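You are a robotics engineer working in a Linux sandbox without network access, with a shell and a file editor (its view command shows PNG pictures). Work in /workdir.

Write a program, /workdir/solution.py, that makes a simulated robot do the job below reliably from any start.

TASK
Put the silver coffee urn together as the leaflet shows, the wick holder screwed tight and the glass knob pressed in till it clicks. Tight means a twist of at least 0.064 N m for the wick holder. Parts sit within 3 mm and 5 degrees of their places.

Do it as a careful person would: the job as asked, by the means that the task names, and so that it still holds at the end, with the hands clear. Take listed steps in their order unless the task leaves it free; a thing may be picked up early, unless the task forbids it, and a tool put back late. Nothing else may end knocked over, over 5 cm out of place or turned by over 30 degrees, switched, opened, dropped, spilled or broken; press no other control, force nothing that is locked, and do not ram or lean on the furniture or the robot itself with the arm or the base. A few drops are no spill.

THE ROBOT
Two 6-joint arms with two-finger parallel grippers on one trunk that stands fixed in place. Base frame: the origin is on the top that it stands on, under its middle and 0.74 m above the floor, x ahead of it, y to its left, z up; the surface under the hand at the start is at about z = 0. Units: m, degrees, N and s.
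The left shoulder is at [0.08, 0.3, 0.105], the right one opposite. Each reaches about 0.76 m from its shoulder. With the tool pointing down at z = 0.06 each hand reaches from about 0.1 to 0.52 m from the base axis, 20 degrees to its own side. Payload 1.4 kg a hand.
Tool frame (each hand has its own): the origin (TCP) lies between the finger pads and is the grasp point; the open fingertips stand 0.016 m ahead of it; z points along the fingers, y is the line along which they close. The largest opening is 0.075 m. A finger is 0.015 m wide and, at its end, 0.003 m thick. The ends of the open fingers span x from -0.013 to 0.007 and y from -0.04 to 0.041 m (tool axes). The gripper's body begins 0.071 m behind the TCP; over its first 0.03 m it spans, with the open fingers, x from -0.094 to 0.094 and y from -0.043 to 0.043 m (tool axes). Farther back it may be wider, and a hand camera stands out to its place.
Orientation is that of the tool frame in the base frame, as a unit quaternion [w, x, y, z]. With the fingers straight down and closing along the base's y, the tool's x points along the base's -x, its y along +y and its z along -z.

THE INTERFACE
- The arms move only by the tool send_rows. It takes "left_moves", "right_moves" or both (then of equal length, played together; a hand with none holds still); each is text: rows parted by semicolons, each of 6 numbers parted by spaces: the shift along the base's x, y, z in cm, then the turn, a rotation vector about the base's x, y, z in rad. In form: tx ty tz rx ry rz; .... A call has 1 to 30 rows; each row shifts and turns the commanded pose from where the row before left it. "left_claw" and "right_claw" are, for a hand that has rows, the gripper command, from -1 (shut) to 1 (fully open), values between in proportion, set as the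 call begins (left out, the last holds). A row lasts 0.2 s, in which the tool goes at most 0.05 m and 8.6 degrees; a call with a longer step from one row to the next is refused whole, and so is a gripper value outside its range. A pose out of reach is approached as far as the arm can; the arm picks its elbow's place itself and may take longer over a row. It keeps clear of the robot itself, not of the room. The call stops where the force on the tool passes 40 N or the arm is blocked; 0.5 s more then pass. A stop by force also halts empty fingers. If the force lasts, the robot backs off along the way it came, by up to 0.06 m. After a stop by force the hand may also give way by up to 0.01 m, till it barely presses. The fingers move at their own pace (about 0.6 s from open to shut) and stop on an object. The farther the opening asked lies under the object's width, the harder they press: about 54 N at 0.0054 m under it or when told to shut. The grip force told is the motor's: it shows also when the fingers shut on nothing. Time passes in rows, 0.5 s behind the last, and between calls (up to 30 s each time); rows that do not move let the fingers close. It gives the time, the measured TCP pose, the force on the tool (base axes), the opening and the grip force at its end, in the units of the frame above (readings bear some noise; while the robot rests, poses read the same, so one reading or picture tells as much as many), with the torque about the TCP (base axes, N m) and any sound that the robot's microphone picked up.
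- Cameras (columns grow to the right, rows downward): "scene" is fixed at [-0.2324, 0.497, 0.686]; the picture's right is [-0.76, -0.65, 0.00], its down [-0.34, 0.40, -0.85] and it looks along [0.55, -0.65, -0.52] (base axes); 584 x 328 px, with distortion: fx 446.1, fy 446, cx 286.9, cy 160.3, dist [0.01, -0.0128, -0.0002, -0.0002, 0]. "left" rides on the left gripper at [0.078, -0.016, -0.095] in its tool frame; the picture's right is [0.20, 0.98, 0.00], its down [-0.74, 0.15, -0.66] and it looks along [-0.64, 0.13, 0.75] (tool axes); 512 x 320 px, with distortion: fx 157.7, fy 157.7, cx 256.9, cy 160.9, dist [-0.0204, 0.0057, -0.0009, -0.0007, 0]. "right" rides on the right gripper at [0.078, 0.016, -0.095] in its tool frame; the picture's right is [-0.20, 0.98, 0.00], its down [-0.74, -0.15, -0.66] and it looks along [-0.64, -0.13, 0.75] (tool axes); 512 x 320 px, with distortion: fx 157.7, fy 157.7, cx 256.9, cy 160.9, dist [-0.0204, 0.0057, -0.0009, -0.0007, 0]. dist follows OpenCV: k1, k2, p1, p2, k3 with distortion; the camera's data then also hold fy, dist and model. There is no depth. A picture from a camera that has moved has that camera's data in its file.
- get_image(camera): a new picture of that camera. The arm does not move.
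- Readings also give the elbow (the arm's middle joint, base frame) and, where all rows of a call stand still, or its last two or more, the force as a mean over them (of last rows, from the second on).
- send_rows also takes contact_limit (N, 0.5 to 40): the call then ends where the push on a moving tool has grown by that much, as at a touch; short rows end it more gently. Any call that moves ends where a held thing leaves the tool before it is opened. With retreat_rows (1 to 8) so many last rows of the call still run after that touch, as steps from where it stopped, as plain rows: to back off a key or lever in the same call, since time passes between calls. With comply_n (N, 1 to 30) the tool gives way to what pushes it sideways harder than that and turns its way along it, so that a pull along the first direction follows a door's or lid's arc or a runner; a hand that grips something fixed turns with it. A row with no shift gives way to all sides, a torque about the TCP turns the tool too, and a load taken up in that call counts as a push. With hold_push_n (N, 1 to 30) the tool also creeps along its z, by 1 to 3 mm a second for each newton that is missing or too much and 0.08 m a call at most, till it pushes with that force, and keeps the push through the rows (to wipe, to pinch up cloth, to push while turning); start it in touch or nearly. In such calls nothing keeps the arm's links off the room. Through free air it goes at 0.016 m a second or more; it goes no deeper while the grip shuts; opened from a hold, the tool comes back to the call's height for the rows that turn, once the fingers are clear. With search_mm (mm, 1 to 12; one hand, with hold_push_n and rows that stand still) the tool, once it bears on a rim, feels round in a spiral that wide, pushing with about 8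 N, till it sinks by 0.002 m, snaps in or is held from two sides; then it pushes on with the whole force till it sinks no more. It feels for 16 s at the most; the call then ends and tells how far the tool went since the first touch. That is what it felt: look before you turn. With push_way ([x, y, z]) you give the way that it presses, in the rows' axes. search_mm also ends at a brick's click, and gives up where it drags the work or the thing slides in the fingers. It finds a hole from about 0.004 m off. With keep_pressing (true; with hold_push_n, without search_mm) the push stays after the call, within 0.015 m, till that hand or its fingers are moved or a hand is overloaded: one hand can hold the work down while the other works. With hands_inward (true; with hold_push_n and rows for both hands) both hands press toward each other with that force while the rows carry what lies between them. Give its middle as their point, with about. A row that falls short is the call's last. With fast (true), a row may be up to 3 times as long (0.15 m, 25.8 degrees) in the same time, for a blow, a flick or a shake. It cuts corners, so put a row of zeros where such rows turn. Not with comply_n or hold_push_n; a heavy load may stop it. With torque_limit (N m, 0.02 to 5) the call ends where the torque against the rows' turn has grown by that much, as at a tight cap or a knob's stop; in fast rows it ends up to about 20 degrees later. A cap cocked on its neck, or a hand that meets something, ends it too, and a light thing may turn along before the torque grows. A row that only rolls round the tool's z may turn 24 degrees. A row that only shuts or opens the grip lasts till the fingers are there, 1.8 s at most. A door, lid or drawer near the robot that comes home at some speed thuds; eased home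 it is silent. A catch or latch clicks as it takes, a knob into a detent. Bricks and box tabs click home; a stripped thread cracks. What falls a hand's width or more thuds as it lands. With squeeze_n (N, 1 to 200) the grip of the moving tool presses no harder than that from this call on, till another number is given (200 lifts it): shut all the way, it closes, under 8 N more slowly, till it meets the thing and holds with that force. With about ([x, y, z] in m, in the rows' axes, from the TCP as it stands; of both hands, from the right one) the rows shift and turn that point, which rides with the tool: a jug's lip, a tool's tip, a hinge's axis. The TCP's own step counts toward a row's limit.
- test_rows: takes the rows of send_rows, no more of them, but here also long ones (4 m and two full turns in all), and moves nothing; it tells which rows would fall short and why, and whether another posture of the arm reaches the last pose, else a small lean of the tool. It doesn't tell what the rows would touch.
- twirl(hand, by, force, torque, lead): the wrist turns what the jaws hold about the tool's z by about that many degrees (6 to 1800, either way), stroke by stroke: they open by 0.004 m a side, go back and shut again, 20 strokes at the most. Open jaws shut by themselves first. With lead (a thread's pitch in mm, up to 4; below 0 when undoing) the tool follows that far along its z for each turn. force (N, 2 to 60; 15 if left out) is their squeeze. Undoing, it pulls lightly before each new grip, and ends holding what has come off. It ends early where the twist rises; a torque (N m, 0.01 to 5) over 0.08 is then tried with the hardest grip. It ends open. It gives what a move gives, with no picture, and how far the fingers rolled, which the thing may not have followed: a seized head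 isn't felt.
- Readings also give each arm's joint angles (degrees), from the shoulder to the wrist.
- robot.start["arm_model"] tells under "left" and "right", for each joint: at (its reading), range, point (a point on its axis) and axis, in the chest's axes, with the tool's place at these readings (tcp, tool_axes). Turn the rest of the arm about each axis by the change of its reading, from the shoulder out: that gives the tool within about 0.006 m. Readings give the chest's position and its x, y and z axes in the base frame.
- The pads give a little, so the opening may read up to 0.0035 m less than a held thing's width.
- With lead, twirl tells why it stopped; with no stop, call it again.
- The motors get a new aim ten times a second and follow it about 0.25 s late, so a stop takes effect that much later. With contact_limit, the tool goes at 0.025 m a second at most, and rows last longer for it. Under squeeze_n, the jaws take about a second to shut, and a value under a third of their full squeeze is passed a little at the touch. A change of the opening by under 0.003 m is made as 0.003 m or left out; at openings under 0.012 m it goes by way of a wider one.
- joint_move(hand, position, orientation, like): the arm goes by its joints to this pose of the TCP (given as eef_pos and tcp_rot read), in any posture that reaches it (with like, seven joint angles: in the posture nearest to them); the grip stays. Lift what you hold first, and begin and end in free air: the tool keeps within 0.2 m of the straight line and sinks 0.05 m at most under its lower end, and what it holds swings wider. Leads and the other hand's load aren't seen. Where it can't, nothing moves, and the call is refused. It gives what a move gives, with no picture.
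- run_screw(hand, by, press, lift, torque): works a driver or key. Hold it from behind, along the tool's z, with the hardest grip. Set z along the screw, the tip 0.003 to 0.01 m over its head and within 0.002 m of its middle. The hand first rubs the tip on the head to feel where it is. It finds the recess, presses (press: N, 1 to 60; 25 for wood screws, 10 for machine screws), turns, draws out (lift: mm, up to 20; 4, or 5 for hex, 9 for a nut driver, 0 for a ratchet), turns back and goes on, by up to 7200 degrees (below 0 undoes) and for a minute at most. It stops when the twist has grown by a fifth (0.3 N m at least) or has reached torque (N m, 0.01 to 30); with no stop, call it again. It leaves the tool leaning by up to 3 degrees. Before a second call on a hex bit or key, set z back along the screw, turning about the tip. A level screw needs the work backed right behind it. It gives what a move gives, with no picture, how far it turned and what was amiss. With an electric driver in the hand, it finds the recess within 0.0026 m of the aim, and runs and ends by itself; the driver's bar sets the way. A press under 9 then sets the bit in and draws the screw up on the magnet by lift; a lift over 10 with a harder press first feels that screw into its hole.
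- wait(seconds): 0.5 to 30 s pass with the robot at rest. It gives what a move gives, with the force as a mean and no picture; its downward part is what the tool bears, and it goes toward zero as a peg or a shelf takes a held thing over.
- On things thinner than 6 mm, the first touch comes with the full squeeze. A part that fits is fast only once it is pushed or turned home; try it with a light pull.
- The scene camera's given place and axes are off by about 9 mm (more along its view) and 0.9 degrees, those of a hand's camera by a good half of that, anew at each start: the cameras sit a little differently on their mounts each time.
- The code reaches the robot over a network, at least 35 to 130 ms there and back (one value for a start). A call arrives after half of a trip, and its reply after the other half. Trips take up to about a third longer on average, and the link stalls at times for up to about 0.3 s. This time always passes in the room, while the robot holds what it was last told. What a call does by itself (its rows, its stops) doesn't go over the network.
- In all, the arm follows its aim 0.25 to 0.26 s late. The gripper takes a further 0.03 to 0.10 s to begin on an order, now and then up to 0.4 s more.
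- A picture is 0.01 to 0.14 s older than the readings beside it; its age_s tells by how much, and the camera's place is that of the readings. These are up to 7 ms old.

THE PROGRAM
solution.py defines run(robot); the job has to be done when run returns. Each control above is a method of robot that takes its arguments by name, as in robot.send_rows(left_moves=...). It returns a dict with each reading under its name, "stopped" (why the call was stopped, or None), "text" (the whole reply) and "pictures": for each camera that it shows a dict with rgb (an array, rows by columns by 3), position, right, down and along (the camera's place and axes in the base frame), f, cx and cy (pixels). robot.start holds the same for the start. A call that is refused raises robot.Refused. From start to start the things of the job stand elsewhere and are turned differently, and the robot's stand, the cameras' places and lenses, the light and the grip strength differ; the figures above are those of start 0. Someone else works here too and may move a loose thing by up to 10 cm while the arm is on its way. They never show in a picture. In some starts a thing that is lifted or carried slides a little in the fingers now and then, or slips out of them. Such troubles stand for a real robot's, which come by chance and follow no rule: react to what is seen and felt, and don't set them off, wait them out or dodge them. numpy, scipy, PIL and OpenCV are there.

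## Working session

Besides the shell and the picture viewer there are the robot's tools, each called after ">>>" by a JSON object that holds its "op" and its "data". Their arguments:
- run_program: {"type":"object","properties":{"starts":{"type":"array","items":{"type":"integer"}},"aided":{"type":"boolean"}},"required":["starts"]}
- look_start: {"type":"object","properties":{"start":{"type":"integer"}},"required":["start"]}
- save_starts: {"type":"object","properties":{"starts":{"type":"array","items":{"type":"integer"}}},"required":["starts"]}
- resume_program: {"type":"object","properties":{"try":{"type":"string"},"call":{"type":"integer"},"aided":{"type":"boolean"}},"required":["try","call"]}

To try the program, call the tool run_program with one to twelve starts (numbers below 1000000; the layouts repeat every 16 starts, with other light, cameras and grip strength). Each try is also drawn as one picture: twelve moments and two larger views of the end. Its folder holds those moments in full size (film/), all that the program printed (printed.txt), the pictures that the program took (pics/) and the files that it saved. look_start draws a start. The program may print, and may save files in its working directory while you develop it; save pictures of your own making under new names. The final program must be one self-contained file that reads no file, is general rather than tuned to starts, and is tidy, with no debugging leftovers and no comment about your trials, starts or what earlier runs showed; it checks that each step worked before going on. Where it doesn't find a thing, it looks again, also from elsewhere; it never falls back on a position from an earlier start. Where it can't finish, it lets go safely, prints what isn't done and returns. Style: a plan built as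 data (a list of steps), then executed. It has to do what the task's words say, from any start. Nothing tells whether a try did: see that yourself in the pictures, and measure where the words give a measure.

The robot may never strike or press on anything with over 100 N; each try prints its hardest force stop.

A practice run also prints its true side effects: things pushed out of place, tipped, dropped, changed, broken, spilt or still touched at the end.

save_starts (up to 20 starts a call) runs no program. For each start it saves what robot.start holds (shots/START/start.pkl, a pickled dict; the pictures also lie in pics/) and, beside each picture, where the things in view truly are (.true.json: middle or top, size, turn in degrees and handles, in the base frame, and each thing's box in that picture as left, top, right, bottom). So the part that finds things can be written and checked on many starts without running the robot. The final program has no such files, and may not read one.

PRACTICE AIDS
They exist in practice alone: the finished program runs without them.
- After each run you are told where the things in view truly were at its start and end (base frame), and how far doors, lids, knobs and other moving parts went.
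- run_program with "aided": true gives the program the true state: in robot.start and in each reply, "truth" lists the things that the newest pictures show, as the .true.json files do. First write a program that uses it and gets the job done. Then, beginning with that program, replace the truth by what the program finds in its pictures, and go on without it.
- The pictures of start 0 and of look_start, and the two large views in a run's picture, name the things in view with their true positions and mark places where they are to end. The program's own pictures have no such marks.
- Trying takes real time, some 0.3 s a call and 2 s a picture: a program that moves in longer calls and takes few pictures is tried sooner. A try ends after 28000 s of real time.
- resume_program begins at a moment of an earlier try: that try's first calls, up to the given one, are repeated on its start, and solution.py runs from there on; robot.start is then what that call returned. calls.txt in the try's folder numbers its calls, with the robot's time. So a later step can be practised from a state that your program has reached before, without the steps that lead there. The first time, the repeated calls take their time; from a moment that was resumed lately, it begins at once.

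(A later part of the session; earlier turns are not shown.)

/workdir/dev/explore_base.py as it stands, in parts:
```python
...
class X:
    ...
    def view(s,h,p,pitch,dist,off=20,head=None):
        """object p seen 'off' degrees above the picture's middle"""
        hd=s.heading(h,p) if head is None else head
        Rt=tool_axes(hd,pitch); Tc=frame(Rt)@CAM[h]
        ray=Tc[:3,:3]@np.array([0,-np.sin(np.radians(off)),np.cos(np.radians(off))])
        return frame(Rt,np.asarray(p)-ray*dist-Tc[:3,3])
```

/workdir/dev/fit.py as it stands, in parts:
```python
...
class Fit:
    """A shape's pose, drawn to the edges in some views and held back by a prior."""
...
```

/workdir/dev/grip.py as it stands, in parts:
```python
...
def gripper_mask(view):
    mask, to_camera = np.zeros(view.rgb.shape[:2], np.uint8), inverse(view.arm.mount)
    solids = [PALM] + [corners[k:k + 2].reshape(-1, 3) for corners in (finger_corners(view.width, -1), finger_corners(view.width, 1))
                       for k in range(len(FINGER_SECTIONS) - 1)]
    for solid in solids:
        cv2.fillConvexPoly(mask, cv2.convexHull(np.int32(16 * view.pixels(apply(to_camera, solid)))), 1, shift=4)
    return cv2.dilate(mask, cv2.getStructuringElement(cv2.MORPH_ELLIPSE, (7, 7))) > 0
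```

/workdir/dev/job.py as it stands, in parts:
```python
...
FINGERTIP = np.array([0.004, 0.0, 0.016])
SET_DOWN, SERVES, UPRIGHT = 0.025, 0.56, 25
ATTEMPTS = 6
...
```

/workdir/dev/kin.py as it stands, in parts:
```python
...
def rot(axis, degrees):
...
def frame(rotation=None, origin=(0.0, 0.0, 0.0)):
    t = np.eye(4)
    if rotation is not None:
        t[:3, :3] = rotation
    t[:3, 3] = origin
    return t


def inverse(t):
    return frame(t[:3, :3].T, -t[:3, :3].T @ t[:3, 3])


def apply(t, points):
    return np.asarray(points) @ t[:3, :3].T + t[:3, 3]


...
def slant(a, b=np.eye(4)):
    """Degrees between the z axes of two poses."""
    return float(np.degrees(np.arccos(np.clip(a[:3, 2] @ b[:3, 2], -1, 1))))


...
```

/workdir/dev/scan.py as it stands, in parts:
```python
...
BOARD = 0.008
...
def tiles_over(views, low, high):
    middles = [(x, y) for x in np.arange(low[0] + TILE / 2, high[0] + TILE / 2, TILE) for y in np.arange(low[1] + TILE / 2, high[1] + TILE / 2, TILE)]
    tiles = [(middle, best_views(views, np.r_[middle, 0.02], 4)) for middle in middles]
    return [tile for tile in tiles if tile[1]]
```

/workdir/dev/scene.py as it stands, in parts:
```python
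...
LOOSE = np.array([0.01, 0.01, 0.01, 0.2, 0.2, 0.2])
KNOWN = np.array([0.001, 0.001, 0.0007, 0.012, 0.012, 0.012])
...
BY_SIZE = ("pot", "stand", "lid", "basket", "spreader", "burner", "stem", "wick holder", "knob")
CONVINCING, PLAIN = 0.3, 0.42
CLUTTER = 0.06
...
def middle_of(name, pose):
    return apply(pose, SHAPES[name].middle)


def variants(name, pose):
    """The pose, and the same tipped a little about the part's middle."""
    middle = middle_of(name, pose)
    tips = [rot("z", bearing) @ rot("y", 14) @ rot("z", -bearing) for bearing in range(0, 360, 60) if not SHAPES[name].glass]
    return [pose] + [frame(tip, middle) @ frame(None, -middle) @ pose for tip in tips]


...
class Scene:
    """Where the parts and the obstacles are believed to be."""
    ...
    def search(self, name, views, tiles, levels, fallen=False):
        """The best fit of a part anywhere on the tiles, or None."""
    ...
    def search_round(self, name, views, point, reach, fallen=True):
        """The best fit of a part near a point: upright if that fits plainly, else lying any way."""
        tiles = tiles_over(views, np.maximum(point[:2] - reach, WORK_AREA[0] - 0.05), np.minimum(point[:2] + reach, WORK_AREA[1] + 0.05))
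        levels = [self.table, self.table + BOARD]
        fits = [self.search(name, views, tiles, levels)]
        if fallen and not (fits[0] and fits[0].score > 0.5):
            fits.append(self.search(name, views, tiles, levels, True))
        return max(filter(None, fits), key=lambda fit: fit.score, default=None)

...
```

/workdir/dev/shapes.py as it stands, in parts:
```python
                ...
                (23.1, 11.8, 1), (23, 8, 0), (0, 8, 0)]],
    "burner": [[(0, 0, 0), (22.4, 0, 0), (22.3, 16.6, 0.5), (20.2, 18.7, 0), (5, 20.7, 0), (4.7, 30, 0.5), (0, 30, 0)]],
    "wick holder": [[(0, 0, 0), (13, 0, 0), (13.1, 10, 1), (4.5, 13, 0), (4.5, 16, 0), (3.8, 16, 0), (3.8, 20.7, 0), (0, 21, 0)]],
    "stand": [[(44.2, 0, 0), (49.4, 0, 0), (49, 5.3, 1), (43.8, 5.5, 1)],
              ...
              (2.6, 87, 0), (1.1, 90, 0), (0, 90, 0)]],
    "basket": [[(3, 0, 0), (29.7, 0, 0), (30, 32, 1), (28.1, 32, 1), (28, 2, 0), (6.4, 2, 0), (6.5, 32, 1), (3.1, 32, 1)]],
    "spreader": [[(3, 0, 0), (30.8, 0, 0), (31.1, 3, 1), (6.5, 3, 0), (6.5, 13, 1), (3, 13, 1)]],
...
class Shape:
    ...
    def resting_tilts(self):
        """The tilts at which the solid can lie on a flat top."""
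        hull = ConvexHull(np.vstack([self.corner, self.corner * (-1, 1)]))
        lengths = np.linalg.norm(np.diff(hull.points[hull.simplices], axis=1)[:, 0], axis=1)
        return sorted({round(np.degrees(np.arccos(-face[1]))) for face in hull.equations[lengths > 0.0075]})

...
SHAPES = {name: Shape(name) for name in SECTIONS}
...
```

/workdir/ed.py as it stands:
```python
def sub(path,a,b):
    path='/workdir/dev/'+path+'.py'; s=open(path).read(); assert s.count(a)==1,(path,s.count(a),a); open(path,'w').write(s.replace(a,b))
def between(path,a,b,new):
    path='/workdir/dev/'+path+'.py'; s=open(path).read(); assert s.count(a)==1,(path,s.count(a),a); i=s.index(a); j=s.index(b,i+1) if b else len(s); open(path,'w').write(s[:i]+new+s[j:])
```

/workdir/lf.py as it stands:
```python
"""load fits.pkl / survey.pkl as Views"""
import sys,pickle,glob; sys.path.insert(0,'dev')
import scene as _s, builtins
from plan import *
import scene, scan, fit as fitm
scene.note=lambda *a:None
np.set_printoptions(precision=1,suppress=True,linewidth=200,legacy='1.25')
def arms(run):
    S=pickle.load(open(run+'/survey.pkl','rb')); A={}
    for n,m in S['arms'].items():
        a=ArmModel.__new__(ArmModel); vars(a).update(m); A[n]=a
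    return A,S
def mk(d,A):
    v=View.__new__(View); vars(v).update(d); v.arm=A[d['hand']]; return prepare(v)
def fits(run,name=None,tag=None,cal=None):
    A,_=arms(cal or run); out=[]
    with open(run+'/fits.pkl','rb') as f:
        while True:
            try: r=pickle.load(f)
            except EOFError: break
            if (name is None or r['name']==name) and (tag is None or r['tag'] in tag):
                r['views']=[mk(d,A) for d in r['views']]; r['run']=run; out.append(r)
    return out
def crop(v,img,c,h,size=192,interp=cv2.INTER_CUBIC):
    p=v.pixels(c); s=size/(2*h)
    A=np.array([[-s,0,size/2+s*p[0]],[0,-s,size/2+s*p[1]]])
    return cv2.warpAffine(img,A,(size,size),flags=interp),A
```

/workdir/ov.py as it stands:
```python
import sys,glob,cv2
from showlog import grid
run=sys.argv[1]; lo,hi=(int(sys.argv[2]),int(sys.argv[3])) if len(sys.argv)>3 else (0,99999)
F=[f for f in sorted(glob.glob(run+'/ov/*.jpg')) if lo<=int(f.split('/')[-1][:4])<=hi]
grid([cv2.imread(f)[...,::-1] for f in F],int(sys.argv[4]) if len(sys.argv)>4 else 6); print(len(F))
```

```bash
cd /workdir; cat > b1.py <<'E'
from lf import *
def tens(img, sigma):
    s = cv2.GaussianBlur(img, (0, 0), sigma)
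    dx, dy = cv2.Scharr(s, -1, 1, 0) / 32, cv2.Scharr(s, -1, 0, 1) / 32
    if dx.ndim == 2: dx, dy = dx[..., None], dy[..., None]
    t = np.dstack([(dx * dx).sum(2), (dx * dy).sum(2), (dy * dy).sum(2)])
    return t, np.percentile(t[..., 0] + t[..., 2], 30)
if __name__ == '__main__':
    rows = []
    for run, name in (('030_start134', 'burner'), ('026_start98', 'wick holder'), ('030_start128', 'burner'), ('030_start130', 'wick holder')):
        r = fits('runs/' + run, name, ('inspect',))[0]; v = r['views'][0]
        f = v.rgb.astype(np.float32); ch = f - f.mean(2, keepdims=True)
        t0, g0 = tens(f, 0.6); t1, g1 = tens(ch, 1.2); t2, g2 = tens(ch, 0.8); t3, g3 = tens(ch / (f.mean(2, keepdims=True) + 20) * 100, 1.0)
        print(run, 'mean', f.mean(), 'grain %.2f chroma %.3f %.3f %.3f' % (g0, g1, g2, g3))
        c = apply(inverse(v.pose) @ r['pose'], SHAPES[name].middle)
        ims = [(255 * (v.rgb / 255.)**.8).astype(np.uint8)]
        for t, d in ((t0, 9 * g0 + 25), (t1, 20 * g1 + 2), (t2, 20 * g2 + 2), (t3, 20 * g3 + 2)):
            s = (t[..., 0] + t[..., 2]) / d; ims.append(np.dstack([np.uint8(255 * s / (1 + s))] * 3))
        rows.append(np.hstack([crop(v, im, c, 45, 256)[0] for im in ims]))
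    cv2.imwrite('v/a.png', np.vstack(rows)[..., ::-1])
E
python3 b1.py
```

```text
030_start134 mean 79.891426 grain 4.13 chroma 0.120 0.270 0.160
026_start98 mean 110.35008 grain 5.20 chroma 0.171 0.375 0.154
030_start128 mean 79.0953 grain 4.77 chroma 0.148 0.324 0.198
030_start130 mean 79.682594 grain 1.12 chroma 0.032 0.062 0.038
```

View /workdir/v/a.png

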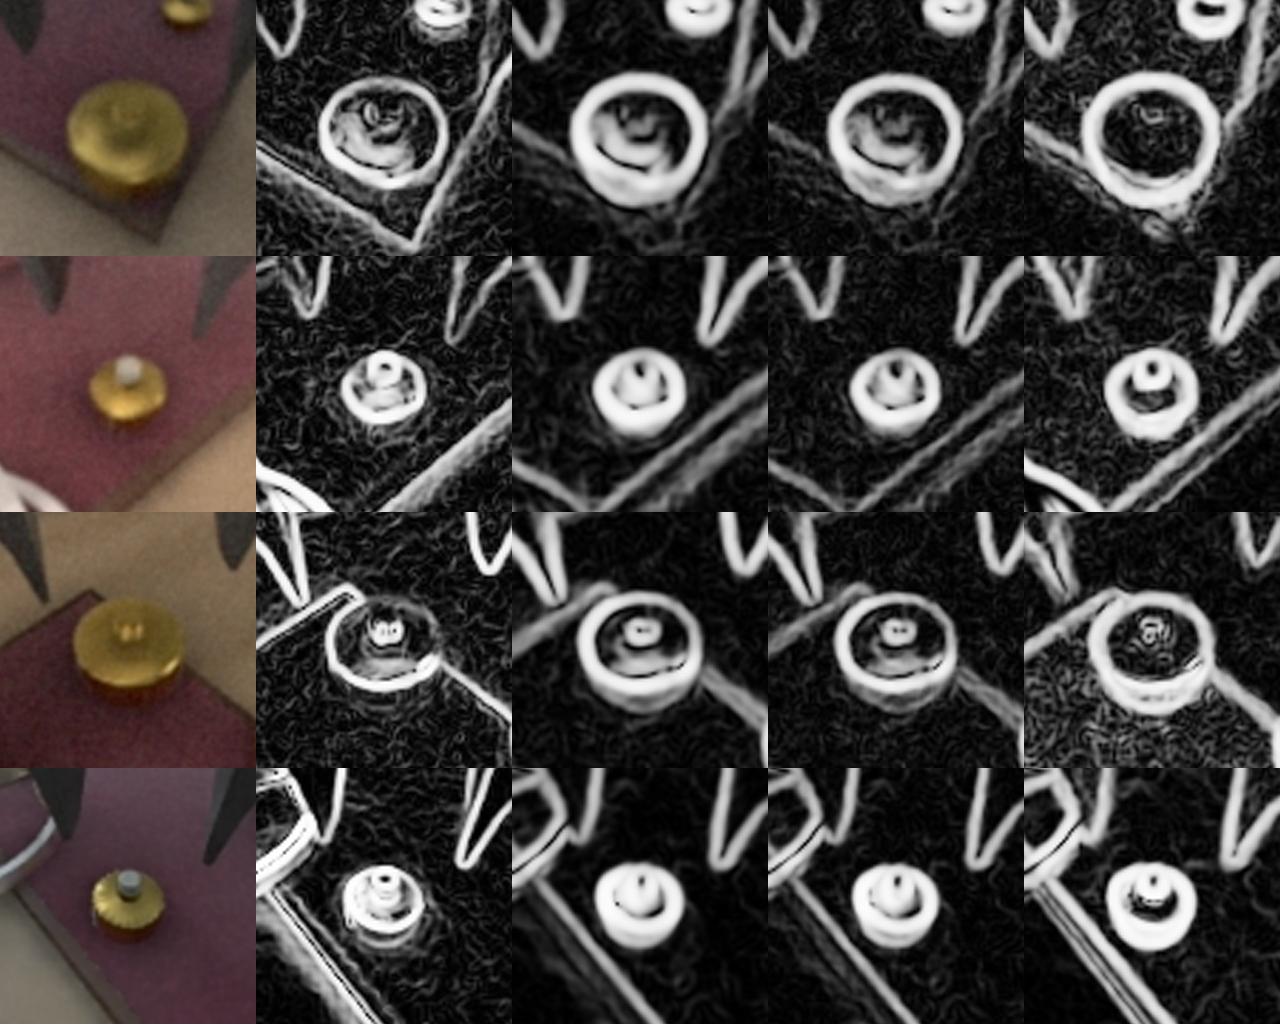

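```bash
cd /workdir; cat > b2.py <<'E'
from b1 import *
from collections import defaultdict
runs = '030_start134 026_start98 030_start128 030_start130 026_start106 027_start112 027_start117 030_start136 026_start103 030_start138 027_start114 030_start140'.split()
W = [(0, 1.0), (0.1, 1.0), (0.25, 1.0), (0.25, 0.7), (0.6, 0.7)]
names = sys.argv[1:] or ['burner', 'wick holder']
R = defaultdict(list); rng = np.random.default_rng(0)
for run in runs:
    for name in names:
        for r in fits('runs/' + run, name, ('inspect', 'hover', 'held', 'base'))[:9]:
            if not r['views'] or (run.endswith('134') and r['call'] > 110): continue
            held = r['tag'] == 'held'; sh = SHAPES[name]
            scr = [(SHAPES[o], p) for o, p in r['poses'].items() if o != name] + [(SHAPES[h], r['views'][0].tool @ hold) for h, hold in r['held'].values() if h and h != name]
            spread = {'held': np.array([0.001, 0.001, 0.001, 0.03, 0.04, 0.03]), 'inspect': LOOSE}.get(r['tag'], KNOWN)
            base = [v.tensor for v in r['views']]; out = []
            offs = [frame(None, (sh.radius + 0.01) * rng.uniform(0.8, 2) * rot('z', rng.uniform(0, 360))[0]) for _ in range(3)]
            for w, sg in W:
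                for v, b in zip(r['views'], base):
                    f = v.rgb.astype(np.float32); m = f.mean(2, keepdims=True); t, g = tens((f - m) / (m + 20) * 100, sg)
                    v.tensor = b + np.float32(w) * t / np.float32(20 * g + 2)
                fit = Fit(sh, r['pose'] if r['tag'] == 'inspect' else r['before'], r['views'], spread, scr, held)
                false = max(Fit(sh, o @ r['pose'], r['views'], spread, scr, held).score for o in offs)
                if not out: p0 = fit.pose
                d = (middle_of(name, fit.pose) - middle_of(name, p0)) * 1000
                out.append([fit.score, false, np.linalg.norm(d[:2]), d[2], slant(fit.pose, r['before']) if held else slant(fit.pose)])
            if out[0][0] > 0.22 and out[0][4] < 10: R[name, r['tag']].append(out)
for k, x in sorted(R.items()):
    x = np.array(x); print(k, len(x))
    for i, w in enumerate(W): print('   ', w, 'score min %.2f p20 %.2f med %.2f | false med %.2f max %.2f | dxy %.2f dz %.2f tilt %.1f' % (x[:, i, 0].min(), np.percentile(x[:, i, 0], 20), np.median(x[:, i, 0]), np.median(x[:, i, 1]), x[:, i, 1].max(), np.mean(x[:, i, 2]), np.mean(x[:, i, 3]), np.mean(x[:, i, 4])))
E
time python3 b2.py
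```

```text
('burner', 'base') 21
    (0, 1.0) score min 0.39 p20 0.41 med 0.48 | false med 0.12 max 0.26 | dxy 0.00 dz 0.00 tilt 0.9
    (0.1, 1.0) score min 0.43 p20 0.44 med 0.51 | false med 0.12 max 0.25 | dxy 0.12 dz -0.03 tilt 0.9
    (0.25, 1.0) score min 0.43 p20 0.45 med 0.52 | false med 0.12 max 0.24 | dxy 0.29 dz -0.05 tilt 0.9
    (0.25, 0.7) score min 0.42 p20 0.46 med 0.52 | false med 0.13 max 0.25 | dxy 0.29 dz -0.06 tilt 0.9
    (0.6, 0.7) score min 0.42 p20 0.45 med 0.50 | false med 0.13 max 0.24 | dxy 0.48 dz -0.06 tilt 0.9
('burner', 'held') 33
    (0, 1.0) score min 0.29 p20 0.47 med 0.62 | false med 0.09 max 0.23 | dxy 0.00 dz 0.00 tilt 0.9
    (0.1, 1.0) score min 0.32 p20 0.49 med 0.62 | false med 0.10 max 0.22 | dxy 0.09 dz 0.02 tilt 0.9
    (0.25, 1.0) score min 0.33 p20 0.51 med 0.62 | false med 0.09 max 0.22 | dxy 0.15 dz 0.11 tilt 0.8
    (0.25, 0.7) score min 0.32 p20 0.50 med 0.62 | false med 0.10 max 0.22 | dxy 0.13 dz 0.10 tilt 0.8
    (0.6, 0.7) score min 0.34 p20 0.49 med 0.62 | false med 0.09 max 0.23 | dxy 0.16 dz 0.21 tilt 0.8
('burner', 'hover') 11
    (0, 1.0) score min 0.35 p20 0.44 med 0.50 | false med 0.05 max 0.13 | dxy 0.00 dz 0.00 tilt 1.2
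    (0.1, 1.0) score min 0.37 p20 0.49 med 0.52 | false med 0.05 max 0.12 | dxy 0.08 dz -0.06 tilt 1.2
    (0.25, 1.0) score min 0.39 p20 0.51 med 0.53 | false med 0.05 max 0.12 | dxy 0.15 dz -0.11 tilt 1.2
    (0.25, 0.7) score min 0.38 p20 0.50 med 0.53 | false med 0.05 max 0.13 | dxy 0.16 dz -0.09 tilt 1.2
    (0.6, 0.7) score min 0.39 p20 0.49 med 0.54 | false med 0.05 max 0.13 | dxy 0.25 dz -0.13 tilt 1.2
('burner', 'inspect') 22
    (0, 1.0) score min 0.33 p20 0.45 med 0.50 | false med 0.10 max 0.19 | dxy 0.00 dz 0.00 tilt 1.5
    (0.1, 1.0) score min 0.34 p20 0.48 med 0.52 | false med 0.11 max 0.19 | dxy 0.09 dz -0.06 tilt 1.7
    (0.25, 1.0) score min 0.35 p20 0.49 med 0.53 | false med 0.11 max 0.18 | dxy 0.14 dz -0.16 tilt 1.7
    (0.25, 0.7) score min 0.35 p20 0.48 med 0.53 | false med 0.11 max 0.19 | dxy 0.13 dz -0.16 tilt 1.7
    (0.6, 0.7) score min 0.35 p20 0.51 med 0.54 | false med 0.11 max 0.19 | dxy 0.21 dz -0.30 tilt 1.6
('wick holder', 'held') 41
    (0, 1.0) score min 0.27 p20 0.34 med 0.40 | false med 0.12 max 0.28 | dxy 0.00 dz 0.00 tilt 0.4
    (0.1, 1.0) score min 0.27 p20 0.35 med 0.42 | false med 0.12 max 0.29 | dxy 0.04 dz 0.01 tilt 0.5
    (0.25, 1.0) score min 0.29 p20 0.37 med 0.43 | false med 0.11 max 0.28 | dxy 0.07 dz 0.01 tilt 0.6
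    (0.25, 0.7) score min 0.28 p20 0.38 med 0.44 | false med 0.12 max 0.29 | dxy 0.07 dz 0.01 tilt 0.5
    (0.6, 0.7) score min 0.30 p20 0.39 med 0.44 | false med 0.11 max 0.29 | dxy 0.13 dz 0.02 tilt 0.6
('wick holder', 'hover') 8
    (0, 1.0) score min 0.43 p20 0.52 med 0.53 | false med 0.08 max 0.15 | dxy 0.00 dz 0.00 tilt 1.2
    (0.1, 1.0) score min 0.47 p20 0.55 med 0.57 | false med 0.09 max 0.14 | dxy 0.13 dz -0.03 tilt 1.2
    (0.25, 1.0) score min 0.50 p20 0.56 med 0.59 | false med 0.09 max 0.14 | dxy 0.18 dz -0.03 tilt 1.2
    (0.25, 0.7) score min 0.48 p20 0.56 med 0.58 | false med 0.09 max 0.14 | dxy 0.15 dz -0.01 tilt 1.2
    (0.6, 0.7) score min 0.52 p20 0.58 med 0.59 | false med 0.09 max 0.14 | dxy 0.19 dz 0.01 tilt 1.2
('wick holder', 'inspect') 21
    (0, 1.0) score min 0.39 p20 0.42 med 0.51 | false med 0.12 max 0.23 | dxy 0.00 dz 0.00 tilt 1.6
    (0.1, 1.0) score min 0.39 p20 0.42 med 0.55 | false med 0.12 max 0.23 | dxy 0.04 dz 0.04 tilt 1.5
    (0.25, 1.0) score min 0.39 p20 0.43 med 0.58 | false med 0.12 max 0.21 | dxy 0.08 dz 0.05 tilt 1.4
    (0.25, 0.7) score min 0.39 p20 0.44 med 0.56 | false med 0.12 max 0.20 | dxy 0.08 dz 0.01 tilt 1.4
    (0.6, 0.7) score min 0.40 p20 0.44 med 0.58 | false med 0.11 max 0.24 | dxy 0.14 dz -0.01 tilt 1.6
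real	0m58.469s
user	0m57.835s
sys	0m0.663s
```

```bash
cd /workdir; sed -i 's/^W = .*/W = [(0, 1.0), (0.2, 1.0)]/; s/\[:9\]/[:6]/' b2.py; time python3 b2.py plinth stand pot stem basket spreader lid | paste - - - | sed 's/score//g; s/  */ /g' | cut -c1-230
```

```text
('basket', 'held') 33	 (0, 1.0) min 0.41 p20 0.46 med 0.52 | false med 0.15 max 0.26 | dxy 0.00 dz 0.00 tilt 0.8	 (0.2, 1.0) min 0.44 p20 0.49 med 0.53 | false med 0.14 max 0.26 | dxy 0.06 dz -0.09 tilt 0.7
('basket', 'hover') 11	 (0, 1.0) min 0.45 p20 0.49 med 0.55 | false med 0.08 max 0.14 | dxy 0.00 dz 0.00 tilt 0.7	 (0.2, 1.0) min 0.46 p20 0.51 med 0.56 | false med 0.08 max 0.14 | dxy 0.05 dz 0.04 tilt 0.7
('basket', 'inspect') 22	 (0, 1.0) min 0.46 p20 0.54 med 0.60 | false med 0.13 max 0.20 | dxy 0.00 dz 0.00 tilt 0.9	 (0.2, 1.0) min 0.47 p20 0.55 med 0.61 | false med 0.13 max 0.21 | dxy 0.04 dz 0.03 tilt 0.9
('lid', 'held') 31	 (0, 1.0) min 0.49 p20 0.54 med 0.63 | false med 0.17 max 0.26 | dxy 0.00 dz 0.00 tilt 0.4	 (0.2, 1.0) min 0.50 p20 0.55 med 0.64 | false med 0.17 max 0.26 | dxy 0.02 dz -0.01 tilt 0.3
('lid', 'hover') 11	 (0, 1.0) min 0.63 p20 0.68 med 0.73 | false med 0.11 max 0.22 | dxy 0.00 dz 0.00 tilt 0.7	 (0.2, 1.0) min 0.64 p20 0.69 med 0.73 | false med 0.11 max 0.23 | dxy 0.02 dz 0.02 tilt 0.7
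('lid', 'inspect') 22	 (0, 1.0) min 0.47 p20 0.62 med 0.70 | false med 0.12 max 0.21 | dxy 0.00 dz 0.00 tilt 0.9	 (0.2, 1.0) min 0.49 p20 0.63 med 0.70 | false med 0.12 max 0.21 | dxy 0.02 dz 0.02 tilt 0.9
('plinth', 'base') 45	 (0, 1.0) min 0.48 p20 0.57 med 0.61 | false med 0.07 max 0.14 | dxy 0.00 dz 0.00 tilt 0.9	 (0.2, 1.0) min 0.49 p20 0.58 med 0.62 | false med 0.07 max 0.13 | dxy 0.01 dz 0.01 tilt 0.9
('pot', 'held') 34	 (0, 1.0) min 0.32 p20 0.40 med 0.43 | false med 0.13 max 0.20 | dxy 0.00 dz 0.00 tilt 0.7	 (0.2, 1.0) min 0.33 p20 0.41 med 0.44 | false med 0.13 max 0.20 | dxy 0.05 dz -0.01 tilt 0.7
('pot', 'hover') 11	 (0, 1.0) min 0.47 p20 0.56 med 0.59 | false med 0.13 max 0.21 | dxy 0.00 dz 0.00 tilt 1.2	 (0.2, 1.0) min 0.48 p20 0.57 med 0.60 | false med 0.13 max 0.21 | dxy 0.02 dz 0.02 tilt 1.2
('pot', 'inspect') 21	 (0, 1.0) min 0.47 p20 0.52 med 0.57 | false med 0.10 max 0.14 | dxy 0.00 dz 0.00 tilt 1.3	 (0.2, 1.0) min 0.48 p20 0.52 med 0.57 | false med 0.10 max 0.14 | dxy 0.05 dz 0.02 tilt 1.3
('spreader', 'held') 32	 (0, 1.0) min 0.30 p20 0.47 med 0.58 | false med 0.14 max 0.35 | dxy 0.00 dz 0.00 tilt 0.5	 (0.2, 1.0) min 0.26 p20 0.51 med 0.60 | false med 0.14 max 0.36 | dxy 0.05 dz -0.02 tilt 0.5
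('spreader', 'hover') 8	 (0, 1.0) min 0.51 p20 0.61 med 0.68 | false med 0.09 max 0.13 | dxy 0.00 dz 0.00 tilt 0.8	 (0.2, 1.0) min 0.63 p20 0.64 med 0.71 | false med 0.08 max 0.13 | dxy 0.07 dz 0.03 tilt 0.8
('spreader', 'inspect') 19	 (0, 1.0) min 0.40 p20 0.65 med 0.71 | false med 0.15 max 0.21 | dxy 0.00 dz 0.00 tilt 1.3	 (0.2, 1.0) min 0.61 p20 0.66 med 0.71 | false med 0.14 max 0.21 | dxy 0.02 dz 0.05 tilt 1.0
('stand', 'held') 34	 (0, 1.0) min 0.23 p20 0.36 med 0.44 | false med 0.10 max 0.32 | dxy 0.00 dz 0.00 tilt 0.8	 (0.2, 1.0) min 0.22 p20 0.37 med 0.46 | false med 0.10 max 0.32 | dxy 0.11 dz 0.01 tilt 0.8
('stand', 'hover') 11	 (0, 1.0) min 0.56 p20 0.58 med 0.60 | false med 0.09 max 0.16 | dxy 0.00 dz 0.00 tilt 2.5	 (0.2, 1.0) min 0.57 p20 0.60 med 0.61 | false med 0.08 max 0.16 | dxy 0.02 dz -0.02 tilt 2.5
('stand', 'inspect') 21	 (0, 1.0) min 0.43 p20 0.50 med 0.55 | false med 0.08 max 0.17 | dxy 0.00 dz 0.00 tilt 1.8	 (0.2, 1.0) min 0.45 p20 0.51 med 0.56 | false med 0.08 max 0.16 | dxy 0.03 dz 0.04 tilt 1.8
('stem', 'held') 22	 (0, 1.0) min 0.40 p20 0.51 med 0.56 | false med 0.15 max 0.27 | dxy 0.00 dz 0.00 tilt 0.6	 (0.2, 1.0) min 0.42 p20 0.56 med 0.58 | false med 0.14 max 0.27 | dxy 0.04 dz 0.01 tilt 0.6
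('stem', 'hover') 11	 (0, 1.0) min 0.45 p20 0.47 med 0.60 | false med 0.10 max 0.17 | dxy 0.00 dz 0.00 tilt 1.2	 (0.2, 1.0) min 0.47 p20 0.55 med 0.62 | false med 0.09 max 0.16 | dxy 0.06 dz 0.00 tilt 1.2
('stem', 'inspect') 22	 (0, 1.0) min 0.35 p20 0.40 med 0.51 | false med 0.15 max 0.28 | dxy 0.00 dz 0.00 tilt 1.4	 (0.2, 1.0) min 0.35 p20 0.40 med 0.54 | false med 0.16 max 0.29 | dxy 0.04 dz 0.01 tilt 1.4
real	1m31.454s
user	1m30.465s
sys	0m0.769s
```

```bash
cd /workdir; cat dev/glass.py; cat sim.py | cut -c1-220 | head -60
```

```text
from scan import *  #DEV

# ----------------------------------------------------------- the glass knob
SPOKES = np.array([rot("z", angle)[:2, 0] for angle in range(0, 360, 5)])
RADII = np.arange(0.004, 0.022, 0.00025)
KNOB = SHAPES["knob"]
KNOB_RESTS = [rot("z", bearing) @ rot("y", tilt) for tilt in KNOB.resting_tilts() for bearing in range(0, 360, 10 if tilt % 180 else 360)]
KNOB_SKIN = np.vstack([np.insert(np.vstack([along_line(KNOB.corner[1:-1], 0.0007)[0], KNOB.corner]), 1, 0, axis=1) @ rot("z", angle)
                       for angle in range(0, 360, 4)]) - KNOB.middle


class Silhouette:
    """A view of the knob, unrolled about its middle: how well its outline would lie at each spoke and radius."""

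    def __init__(self, view, eye, middle):
        sight = middle - eye[:3, 3]
        aside = unit(np.cross(sight, eye[:3, 1]))
        self.axes, self.distance = np.array([aside, np.cross(unit(sight), aside), unit(sight)]), np.linalg.norm(sight)
        pixels = view.pixels(apply(inverse(eye), middle + RADII[:, None] * (SPOKES @ self.axes[:2])[:, None])).astype(np.float32)
        rgb = cv2.remap(view.rgb.astype(np.float32), pixels, None, cv2.INTER_LINEAR)
        rgb = ndimage.gaussian_filter(rgb, (0.5, 1, 0), mode=("wrap", "nearest", "nearest"))
        hue = rgb / (rgb.sum(2, keepdims=True) + 30)
        glass, ground = np.median(hue[:, :16], (0, 1)), np.median(hue[:, 52:60], 1)[:, None]
        inside = np.clip(np.linalg.norm(hue - ground, axis=2) / np.maximum(np.linalg.norm(glass - ground, axis=2), 0.03) / 0.7, 0, 1)
        self.shown = view.sees(pixels, 0)[:, :56].all(1)
        weight = np.clip(((glass - ground) @ (-1, 0, 1) - 0.04) / 0.06, 0, 1) * self.shown[:, None]
        merit = np.cumsum((2 * inside - 1) * weight, 1) / 10
        self.merit = np.maximum(merit - merit.max(1, keepdims=True) + weight, 0) / (self.shown.sum() + 3)

    def profile(self, axes):
        """The radius, along each spoke, of the outline of a knob with these axes."""
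        x, y, depth = self.axes @ axes @ KNOB_SKIN.T
        radii = np.zeros(len(SPOKES))
        spoke = np.rint(np.arctan2(y, x) / (2 * np.pi) * len(SPOKES)).astype(int) % len(SPOKES)
        np.maximum.at(radii, spoke, np.hypot(x, y) / (1 + depth / self.distance))
        return radii

    def match(self, axes, reach):
        """The best score of an outline that may shift and shrink a little, and that shift."""
        steps = np.linspace(-reach, reach, 7 if reach < 0.002 else 15)
        changes = np.array(list(product(steps, steps, (-0.0008, -0.0004, 0))))
        index = np.rint(np.interp(self.profile(axes) + changes[:, :2] @ SPOKES.T + changes[:, 2:], RADII, np.arange(len(RADII)))).astype(int)
        scores = self.merit[np.arange(len(SPOKES)), index].sum(1) - 0.015 * np.sum(changes[:, :2]**2, 1) / reach**2
        return max(scores.max(), 0), changes[scores.argmax(), :2] @ self.axes[:2]


class GlassFit:
    """The knob's place, drawn to its blue silhouette in some views and held back by a prior. Glass has no edges to go by."""

    def __init__(self, pose, views, spread, held=False):
        start = middle = apply(pose, KNOB.middle)
        for reach in (0.005, 0.004, 0.0024, 0.0012):
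            self.silhouettes = [Silhouette(view, view.arm.mount if held else view.pose, middle) for view in views]
            info, pull = np.diag(spread[:3]**-2.0), (start - middle) / spread[:3]**2
            self.merits, self.sizes = np.zeros(len(views)), np.zeros(len(views))
            for k, silhouette in enumerate(self.silhouettes):
                score, shift = silhouette.match(pose[:3, :3], reach)
                self.merits[k], self.sizes[k] = score * silhouette.shown.sum(), silhouette.shown.sum()
                trust = (score / (0.003 * silhouette.distance))**2
                info, pull = info + trust * silhouette.axes[:2].T @ silhouette.axes[:2], pull + trust * shift
            middle = middle + np.linalg.solve(info, pull)
        self.pose, self.score = frame(None, middle - start) @ pose, (self.merits.sum() / (self.sizes.sum() + 1))**2


def fit_shape(shape, pose, views, spread, screens, held=False):
    return GlassFit(pose, views, spread, held) if shape.glass else Fit(shape, pose, views, spread, screens, held)


def knob_rest(fit):
    """The way of resting that suits the knob's silhouettes best, and its lead over the best of another tilt."""
    scores = np.array([np.mean([silhouette.match(rest, 0.0012)[0] for silhouette in fit.silhouettes]) for rest in KNOB_RESTS])
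    best = KNOB_RESTS[scores.argmax()]
    rival = max(score for score, rest in zip(scores, KNOB_RESTS) if abs(rest[2, 2] - best[2, 2]) > 0.01)
    return frame(best, apply(fit.pose, KNOB.middle)) @ frame(None, -KNOB.middle), scores.max() - rival
"""offline stand-in: a Job from a survey or checkpoint with an oracle that allows all"""
import sys,pickle,os,time; os.makedirs('/tmp/simcwd',exist_ok=True); sys.path.insert(0,'/workdir/dev'); here=os.getcwd(); os.chdir('/tmp/simcwd')
import harness; from harness import *
import scene as _sc, job as _jb, hand as _hd, plan as _pl
os.chdir(here)
QUIET=[False]
def _note(*a):
    if not QUIET[0]: print('   ',*a)
for m in (_sc,_jb,_hd,_pl):
    m.note=_note
    for k in ('note_fit','note_seat','note_gap','note_knob'): setattr(m,k,lambda *a:None)
class Fake:
    Refused=RuntimeError; start={}; tests=0
    def test_rows(s,**k): Fake.tests+=1; return {'text':'every row is in reach'}
def load(path):
    r=Fake(); r.start={'left_grip_width':.04,'right_grip_width':.04}
    return begin(r,path)[0]
def mkview(d,A):
    v=View.__new__(View); vars(v).update(d); v.arm=A[d['hand']]; return prepare(v)
def bare(arms):
    job=Job.__new__(Job); job.link=Link.__new__(Link); job.link.robot=Fake(); job.link.reading={'left_grip_width':.04,'right_grip_width':.04}; job.link.sounds=''; job.link.hands={}
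    for n,m in arms.items():
        h=job.link.hands[n]=Hand.__new__(Hand); h.link,h.name=job.link,n; h.model=ArmModel.__new__(ArmModel); vars(h.model).update(m)
        h.flank,h.trim,h.held,h.hold,h.grip=np.zeros(6),np.zeros(6),None,None,None
        teleport(h,h.solve(h.polar(*PARKING[0])))
    job.hands=list(job.link.hands.values()); job.built=['plinth']; job.busy,job.attempt,job.doubt,job.turned=job.hands[0],0,False,0
    return job
def teleport(h,q,width=None):
    h.motors=q-h.model.bend(gravity_torques(h.name,q,h.load),0); h.aim=h.motors.copy(); h.command=forward(h.name,h.motors)
    if width is not None: h.link.reading[h.name+'_grip_width']=width
def surveyed(run,fresh=False):
    S=pickle.load(open(run+'/survey.pkl','rb')); job=bare(S['arms']); cache='/tmp/stock_'+os.path.basename(run)+'.pkl'
    if fresh or not os.path.exists(cache):
        views=[mkview(d,{h.name:h.model for h in job.hands}) for d in S['views']]
        job.take_stock(views,calibrate([h.model for h in job.hands],views))
        pickle.dump((job.scene,job.places),open(cache,'wb'))
    job.scene,job.places=pickle.load(open(cache,'rb'))
    return job,S
```

```bash
cd /workdir; python3 - <<'E'
from ed import *
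between('fit', 'def prepare(view):', 'def edge_strength', '''def gradients(picture, blur, factor, least):
    """The products of a picture's gradients, in units of what stands out from its grain."""
    smooth = cv2.GaussianBlur(picture, (0, 0), blur)
    dx, dy = cv2.Scharr(smooth, -1, 1, 0) / 32, cv2.Scharr(smooth, -1, 0, 1) / 32
    tensor = np.dstack([(dx * dx).sum(2), (dx * dy).sum(2), (dy * dy).sum(2)])
    return tensor / np.float32(factor * np.percentile(tensor[..., 0] + tensor[..., 2], 30) + least)


def prepare(view):
    """Adds the gripper's mask, and the gradients of colour and of hue. Hue still shows an edge that lies in the shade."""
    rgb = view.rgb.astype(np.float32)
    grey = rgb.mean(2, keepdims=True)
    view.hidden = gripper_mask(view)
    view.tensor = gradients(rgb, 0.6, 9, 25) + gradients(100 * (rgb - grey) / (grey + 20), 1.0, 100, 10)
    return view


''')
E
cat ed.py; sed -n 1,30p dev/fit.py; python3 ov.py runs/030_start134 200 385
```

```text
def sub(path,a,b):
    path='/workdir/dev/'+path+'.py'; s=open(path).read(); assert s.count(a)==1,(path,s.count(a),a); open(path,'w').write(s.replace(a,b))
def between(path,a,b,new):
    path='/workdir/dev/'+path+'.py'; s=open(path).read(); assert s.count(a)==1,(path,s.count(a),a); i=s.index(a); j=s.index(b,i+1) if b else len(s); open(path,'w').write(s[:i]+new+s[j:])
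from shapes import *  #DEV

# ------------------------------------------------------------- pose fitting
def gradients(picture, blur, factor, least):
    """The products of a picture's gradients, in units of what stands out from its grain."""
    smooth = cv2.GaussianBlur(picture, (0, 0), blur)
    dx, dy = cv2.Scharr(smooth, -1, 1, 0) / 32, cv2.Scharr(smooth, -1, 0, 1) / 32
    tensor = np.dstack([(dx * dx).sum(2), (dx * dy).sum(2), (dy * dy).sum(2)])
    return tensor / np.float32(factor * np.percentile(tensor[..., 0] + tensor[..., 2], 30) + least)


def prepare(view):
    """Adds the gripper's mask, and the gradients of colour and of hue. Hue still shows an edge that lies in the shade."""
    rgb = view.rgb.astype(np.float32)
    grey = rgb.mean(2, keepdims=True)
    view.hidden = gripper_mask(view)
    view.tensor = gradients(rgb, 0.6, 9, 25) + gradients(100 * (rgb - grey) / (grey + 20), 1.0, 100, 10)
    return view


def edge_strength(view, pixels, normals):
    """How strongly the colour changes across, rather than along, a line through the pixels."""
    xx, xy, yy = np.moveaxis(cv2.remap(view.tensor, pixels.astype(np.float32), None, cv2.INTER_CUBIC), -1, 0)
    nx, ny = normals[..., 0], normals[..., 1]
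    across = xx * nx * nx + 2 * xy * nx * ny + yy * ny * ny
    return np.sqrt(np.maximum(across - 3 * (xx + yy - across), 0))


def outline(shape, pose, view, eye, screens=()):
    """Edge points of a shape that a camera at eye can see; screens are other solids in the base frame."""
22
```

View /workdir/v/a.png

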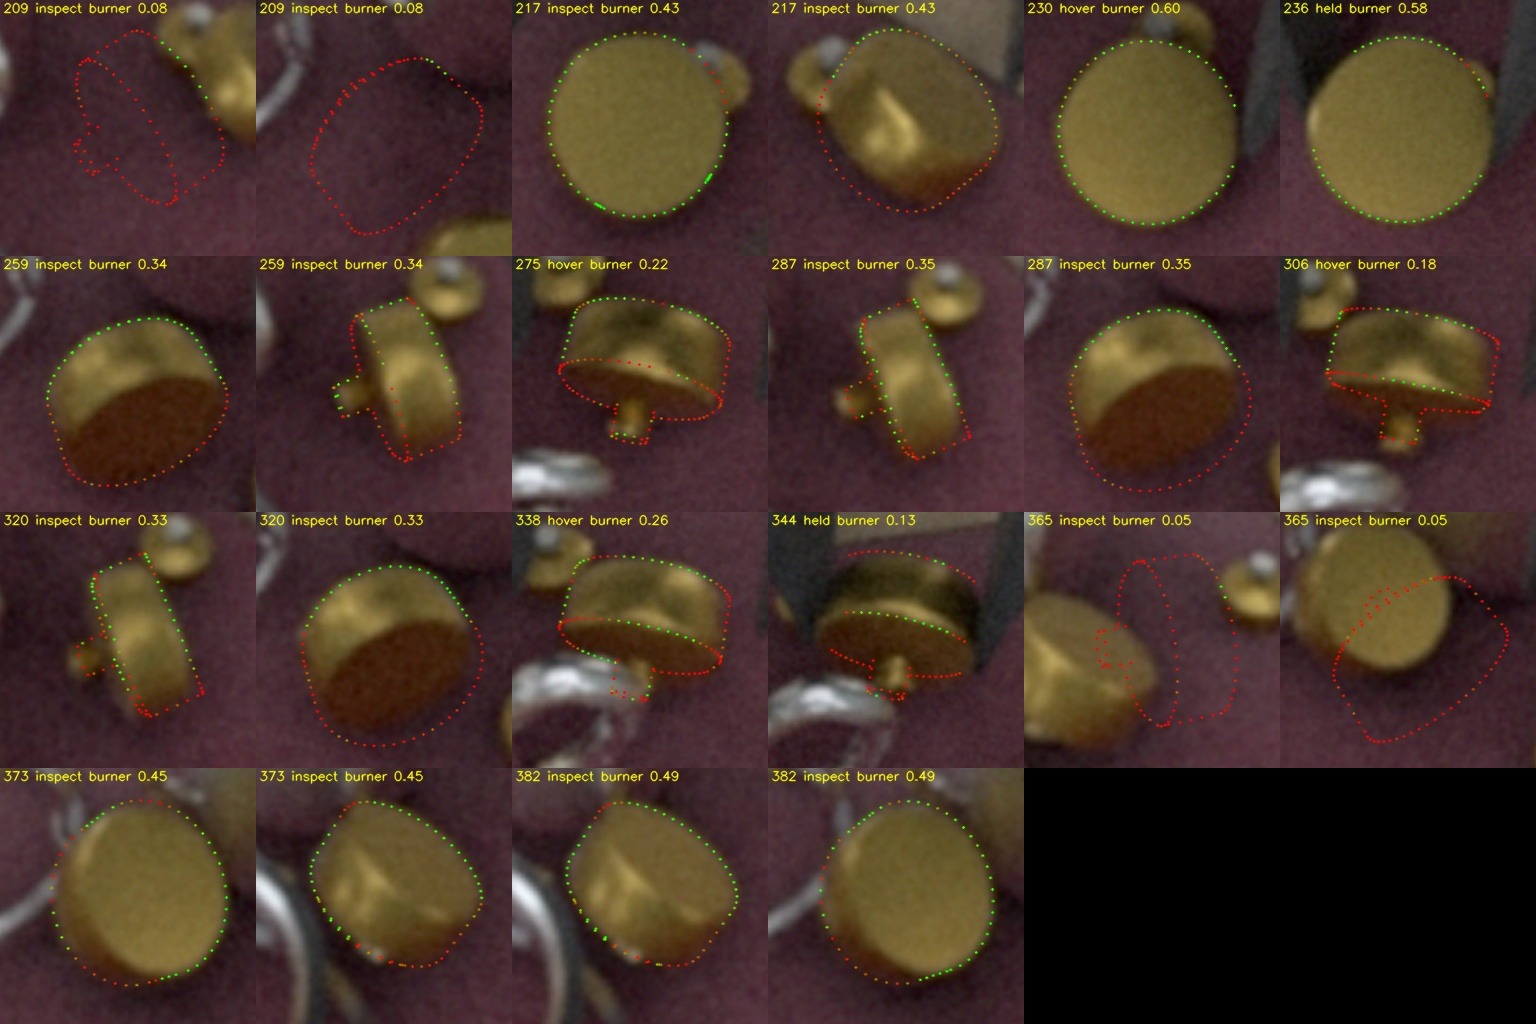

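```bash
cd /workdir; python3 - <<'E'
from ed import *
sub('shapes', '"burner": [[(0, 0, 0), (22.4, 0, 0), (22.3, 16.6, 0.5), (20.2, 18.7, 0), (5, 20.7, 0), (4.7, 30, 0.5), (0, 30, 0)]]',
              '"burner": [[(0, 0, 0), (22.4, 0, 0.7), (22.3, 16.6, 0.5), (20.2, 18.7, 0), (5, 20.7, 0), (4.7, 30, 0.5), (0, 30.1, 0)]]')
sub('shapes', '(0, 0, 0), (13, 0, 0), (13.1', '(0, 0, 0), (13, 0, 0.7), (13.1')
sub('shapes', '(3, 0, 0), (29.7, 0, 0)', '(3, 0, 0), (29.7, 0, 0.7)')
sub('scene', 'CONVINCING, PLAIN = 0.3, 0.42', 'CONVINCING, PLAIN, UPRIGHT = 0.3, 0.42, 25')
sub('job', 'SET_DOWN, SERVES, UPRIGHT = 0.025, 0.56, 25', 'SET_DOWN, SERVES = 0.025, 0.56')
sub('scene', 'return max(filter(None, fits), key=lambda fit: fit.score, default=None)', 'return max(filter(None, fits), key=lambda fit: fit.score - 0.03 * lies(fit.pose), default=None)')
sub('scene', 'def variants(name, pose):', 'def lies(pose):\n    return slant(pose) > UPRIGHT\n\n\ndef variants(name, pose):')
E
cat > b3.py <<'E'
from lf import *
run='runs/030_start134'; F = {r['call']: r for r in fits(run, 'burner')}
A, S = arms(run)
for calls in ([90], [122], [130], [162], [162, 146, 178], [130, 146], [209], [217], [259], [287], [320], [287, 275, 306], [365], [373]):
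    r = F[calls[0]]; views = sum((F[c]['views'] for c in calls), [])
    sc = Scene(); sc.table = S['table']; sc.poses = dict(r['poses']); t = r['truth']['spirit burner']
    c = np.array(t['centre']) + (0.007, 0.002, 0)
    tiles = tiles_over(views, c[:2] - 0.08, c[:2] + 0.08); out = []
    for fallen in (False, True):
        f = sc.search('burner', views, tiles, [sc.table, sc.table + BOARD], fallen)
        out.append(f and '%.2f tilt %.0f at %s' % (f.score, slant(f.pose), middle_of('burner', f.pose) * 1000))
    print(calls, 'true tilt', t['tilt'], c * 1000, '|', *out)
E
python3 b3.py; cd dev; python3 -c "
from job import *
for n,s in SHAPES.items(): print(n, s.resting_tilts(), end='; ')"
```

```text
[90] true tilt 0 [231. 219.  23.] | 0.42 tilt 2 at [230.9 219.   20.1] 0.42 tilt 2 at [230.9 219.   20.1]
[122] true tilt 0 [239. 211.  23.] | 0.43 tilt 5 at [239.7 210.4  19.4] 0.43 tilt 5 at [239.7 210.4  19.4]
[130] true tilt 0 [239. 211.  23.] | 0.41 tilt 2 at [239.8 211.1  18.6] 0.41 tilt 2 at [239.8 211.1  18.6]
[162] true tilt 0 [239. 211.  23.] | 0.41 tilt 1 at [239.7 211.   19.2] 0.41 tilt 1 at [239.7 211.   19.2]
[162, 146, 178] true tilt 0 [239. 211.  23.] | 0.38 tilt 2 at [239.7 211.2  19.3] 0.38 tilt 2 at [239.7 211.2  19.3]
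[130, 146] true tilt 0 [239. 211.  23.] | 0.38 tilt 3 at [239.7 211.2  19.1] 0.38 tilt 3 at [239.7 211.2  19.1]
[209] true tilt 144 [288. 239.  23.] | 0.38 tilt 21 at [287.  235.   20.5] 0.44 tilt 155 at [292.5 235.6   9.2]
[217] true tilt 144 [288. 239.  23.] | 0.42 tilt 26 at [285.3 234.   26. ] 0.48 tilt 145 at [288.6 238.8  17.8]
[259] true tilt 95 [293. 283.  29.] | None 0.44 tilt 93 at [292.9 283.1  25.3]
[287] true tilt 95 [293. 283.  29.] | 0.31 tilt 12 at [291.2 278.   27.9] 0.45 tilt 93 at [293.2 283.3  25.1]
[320] true tilt 95 [293. 283.  29.] | 0.32 tilt 13 at [291.3 277.6  27.8] 0.44 tilt 94 at [293.3 283.2  24.6]
[287, 275, 306] true tilt 95 [293. 283.  29.] | None 0.37 tilt 97 at [292.9 282.7  25.2]
[365] true tilt 144 [297. 312.  23.] | 0.35 tilt 27 at [298.  308.8  22.5] 0.52 tilt 147 at [297.1 312.4  17.7]
[373] true tilt 144 [297. 312.  23.] | 0.39 tilt 30 at [297.2 306.6  25.4] 0.51 tilt 148 at [296.7 311.7  17.9]
plinth [0, 161, 180]; burner [0, 90, 144]; wick holder [0, 89, 131]; stand [0, 103, 180]; pot [0, 40, 71, 88, 94, 180]; stem [2, 100]; basket [0, 89, 180]; spreader [0, 158, 180]; lid [0, 139, 180]; knob [0, 54, 90, 126, 180]; 
```

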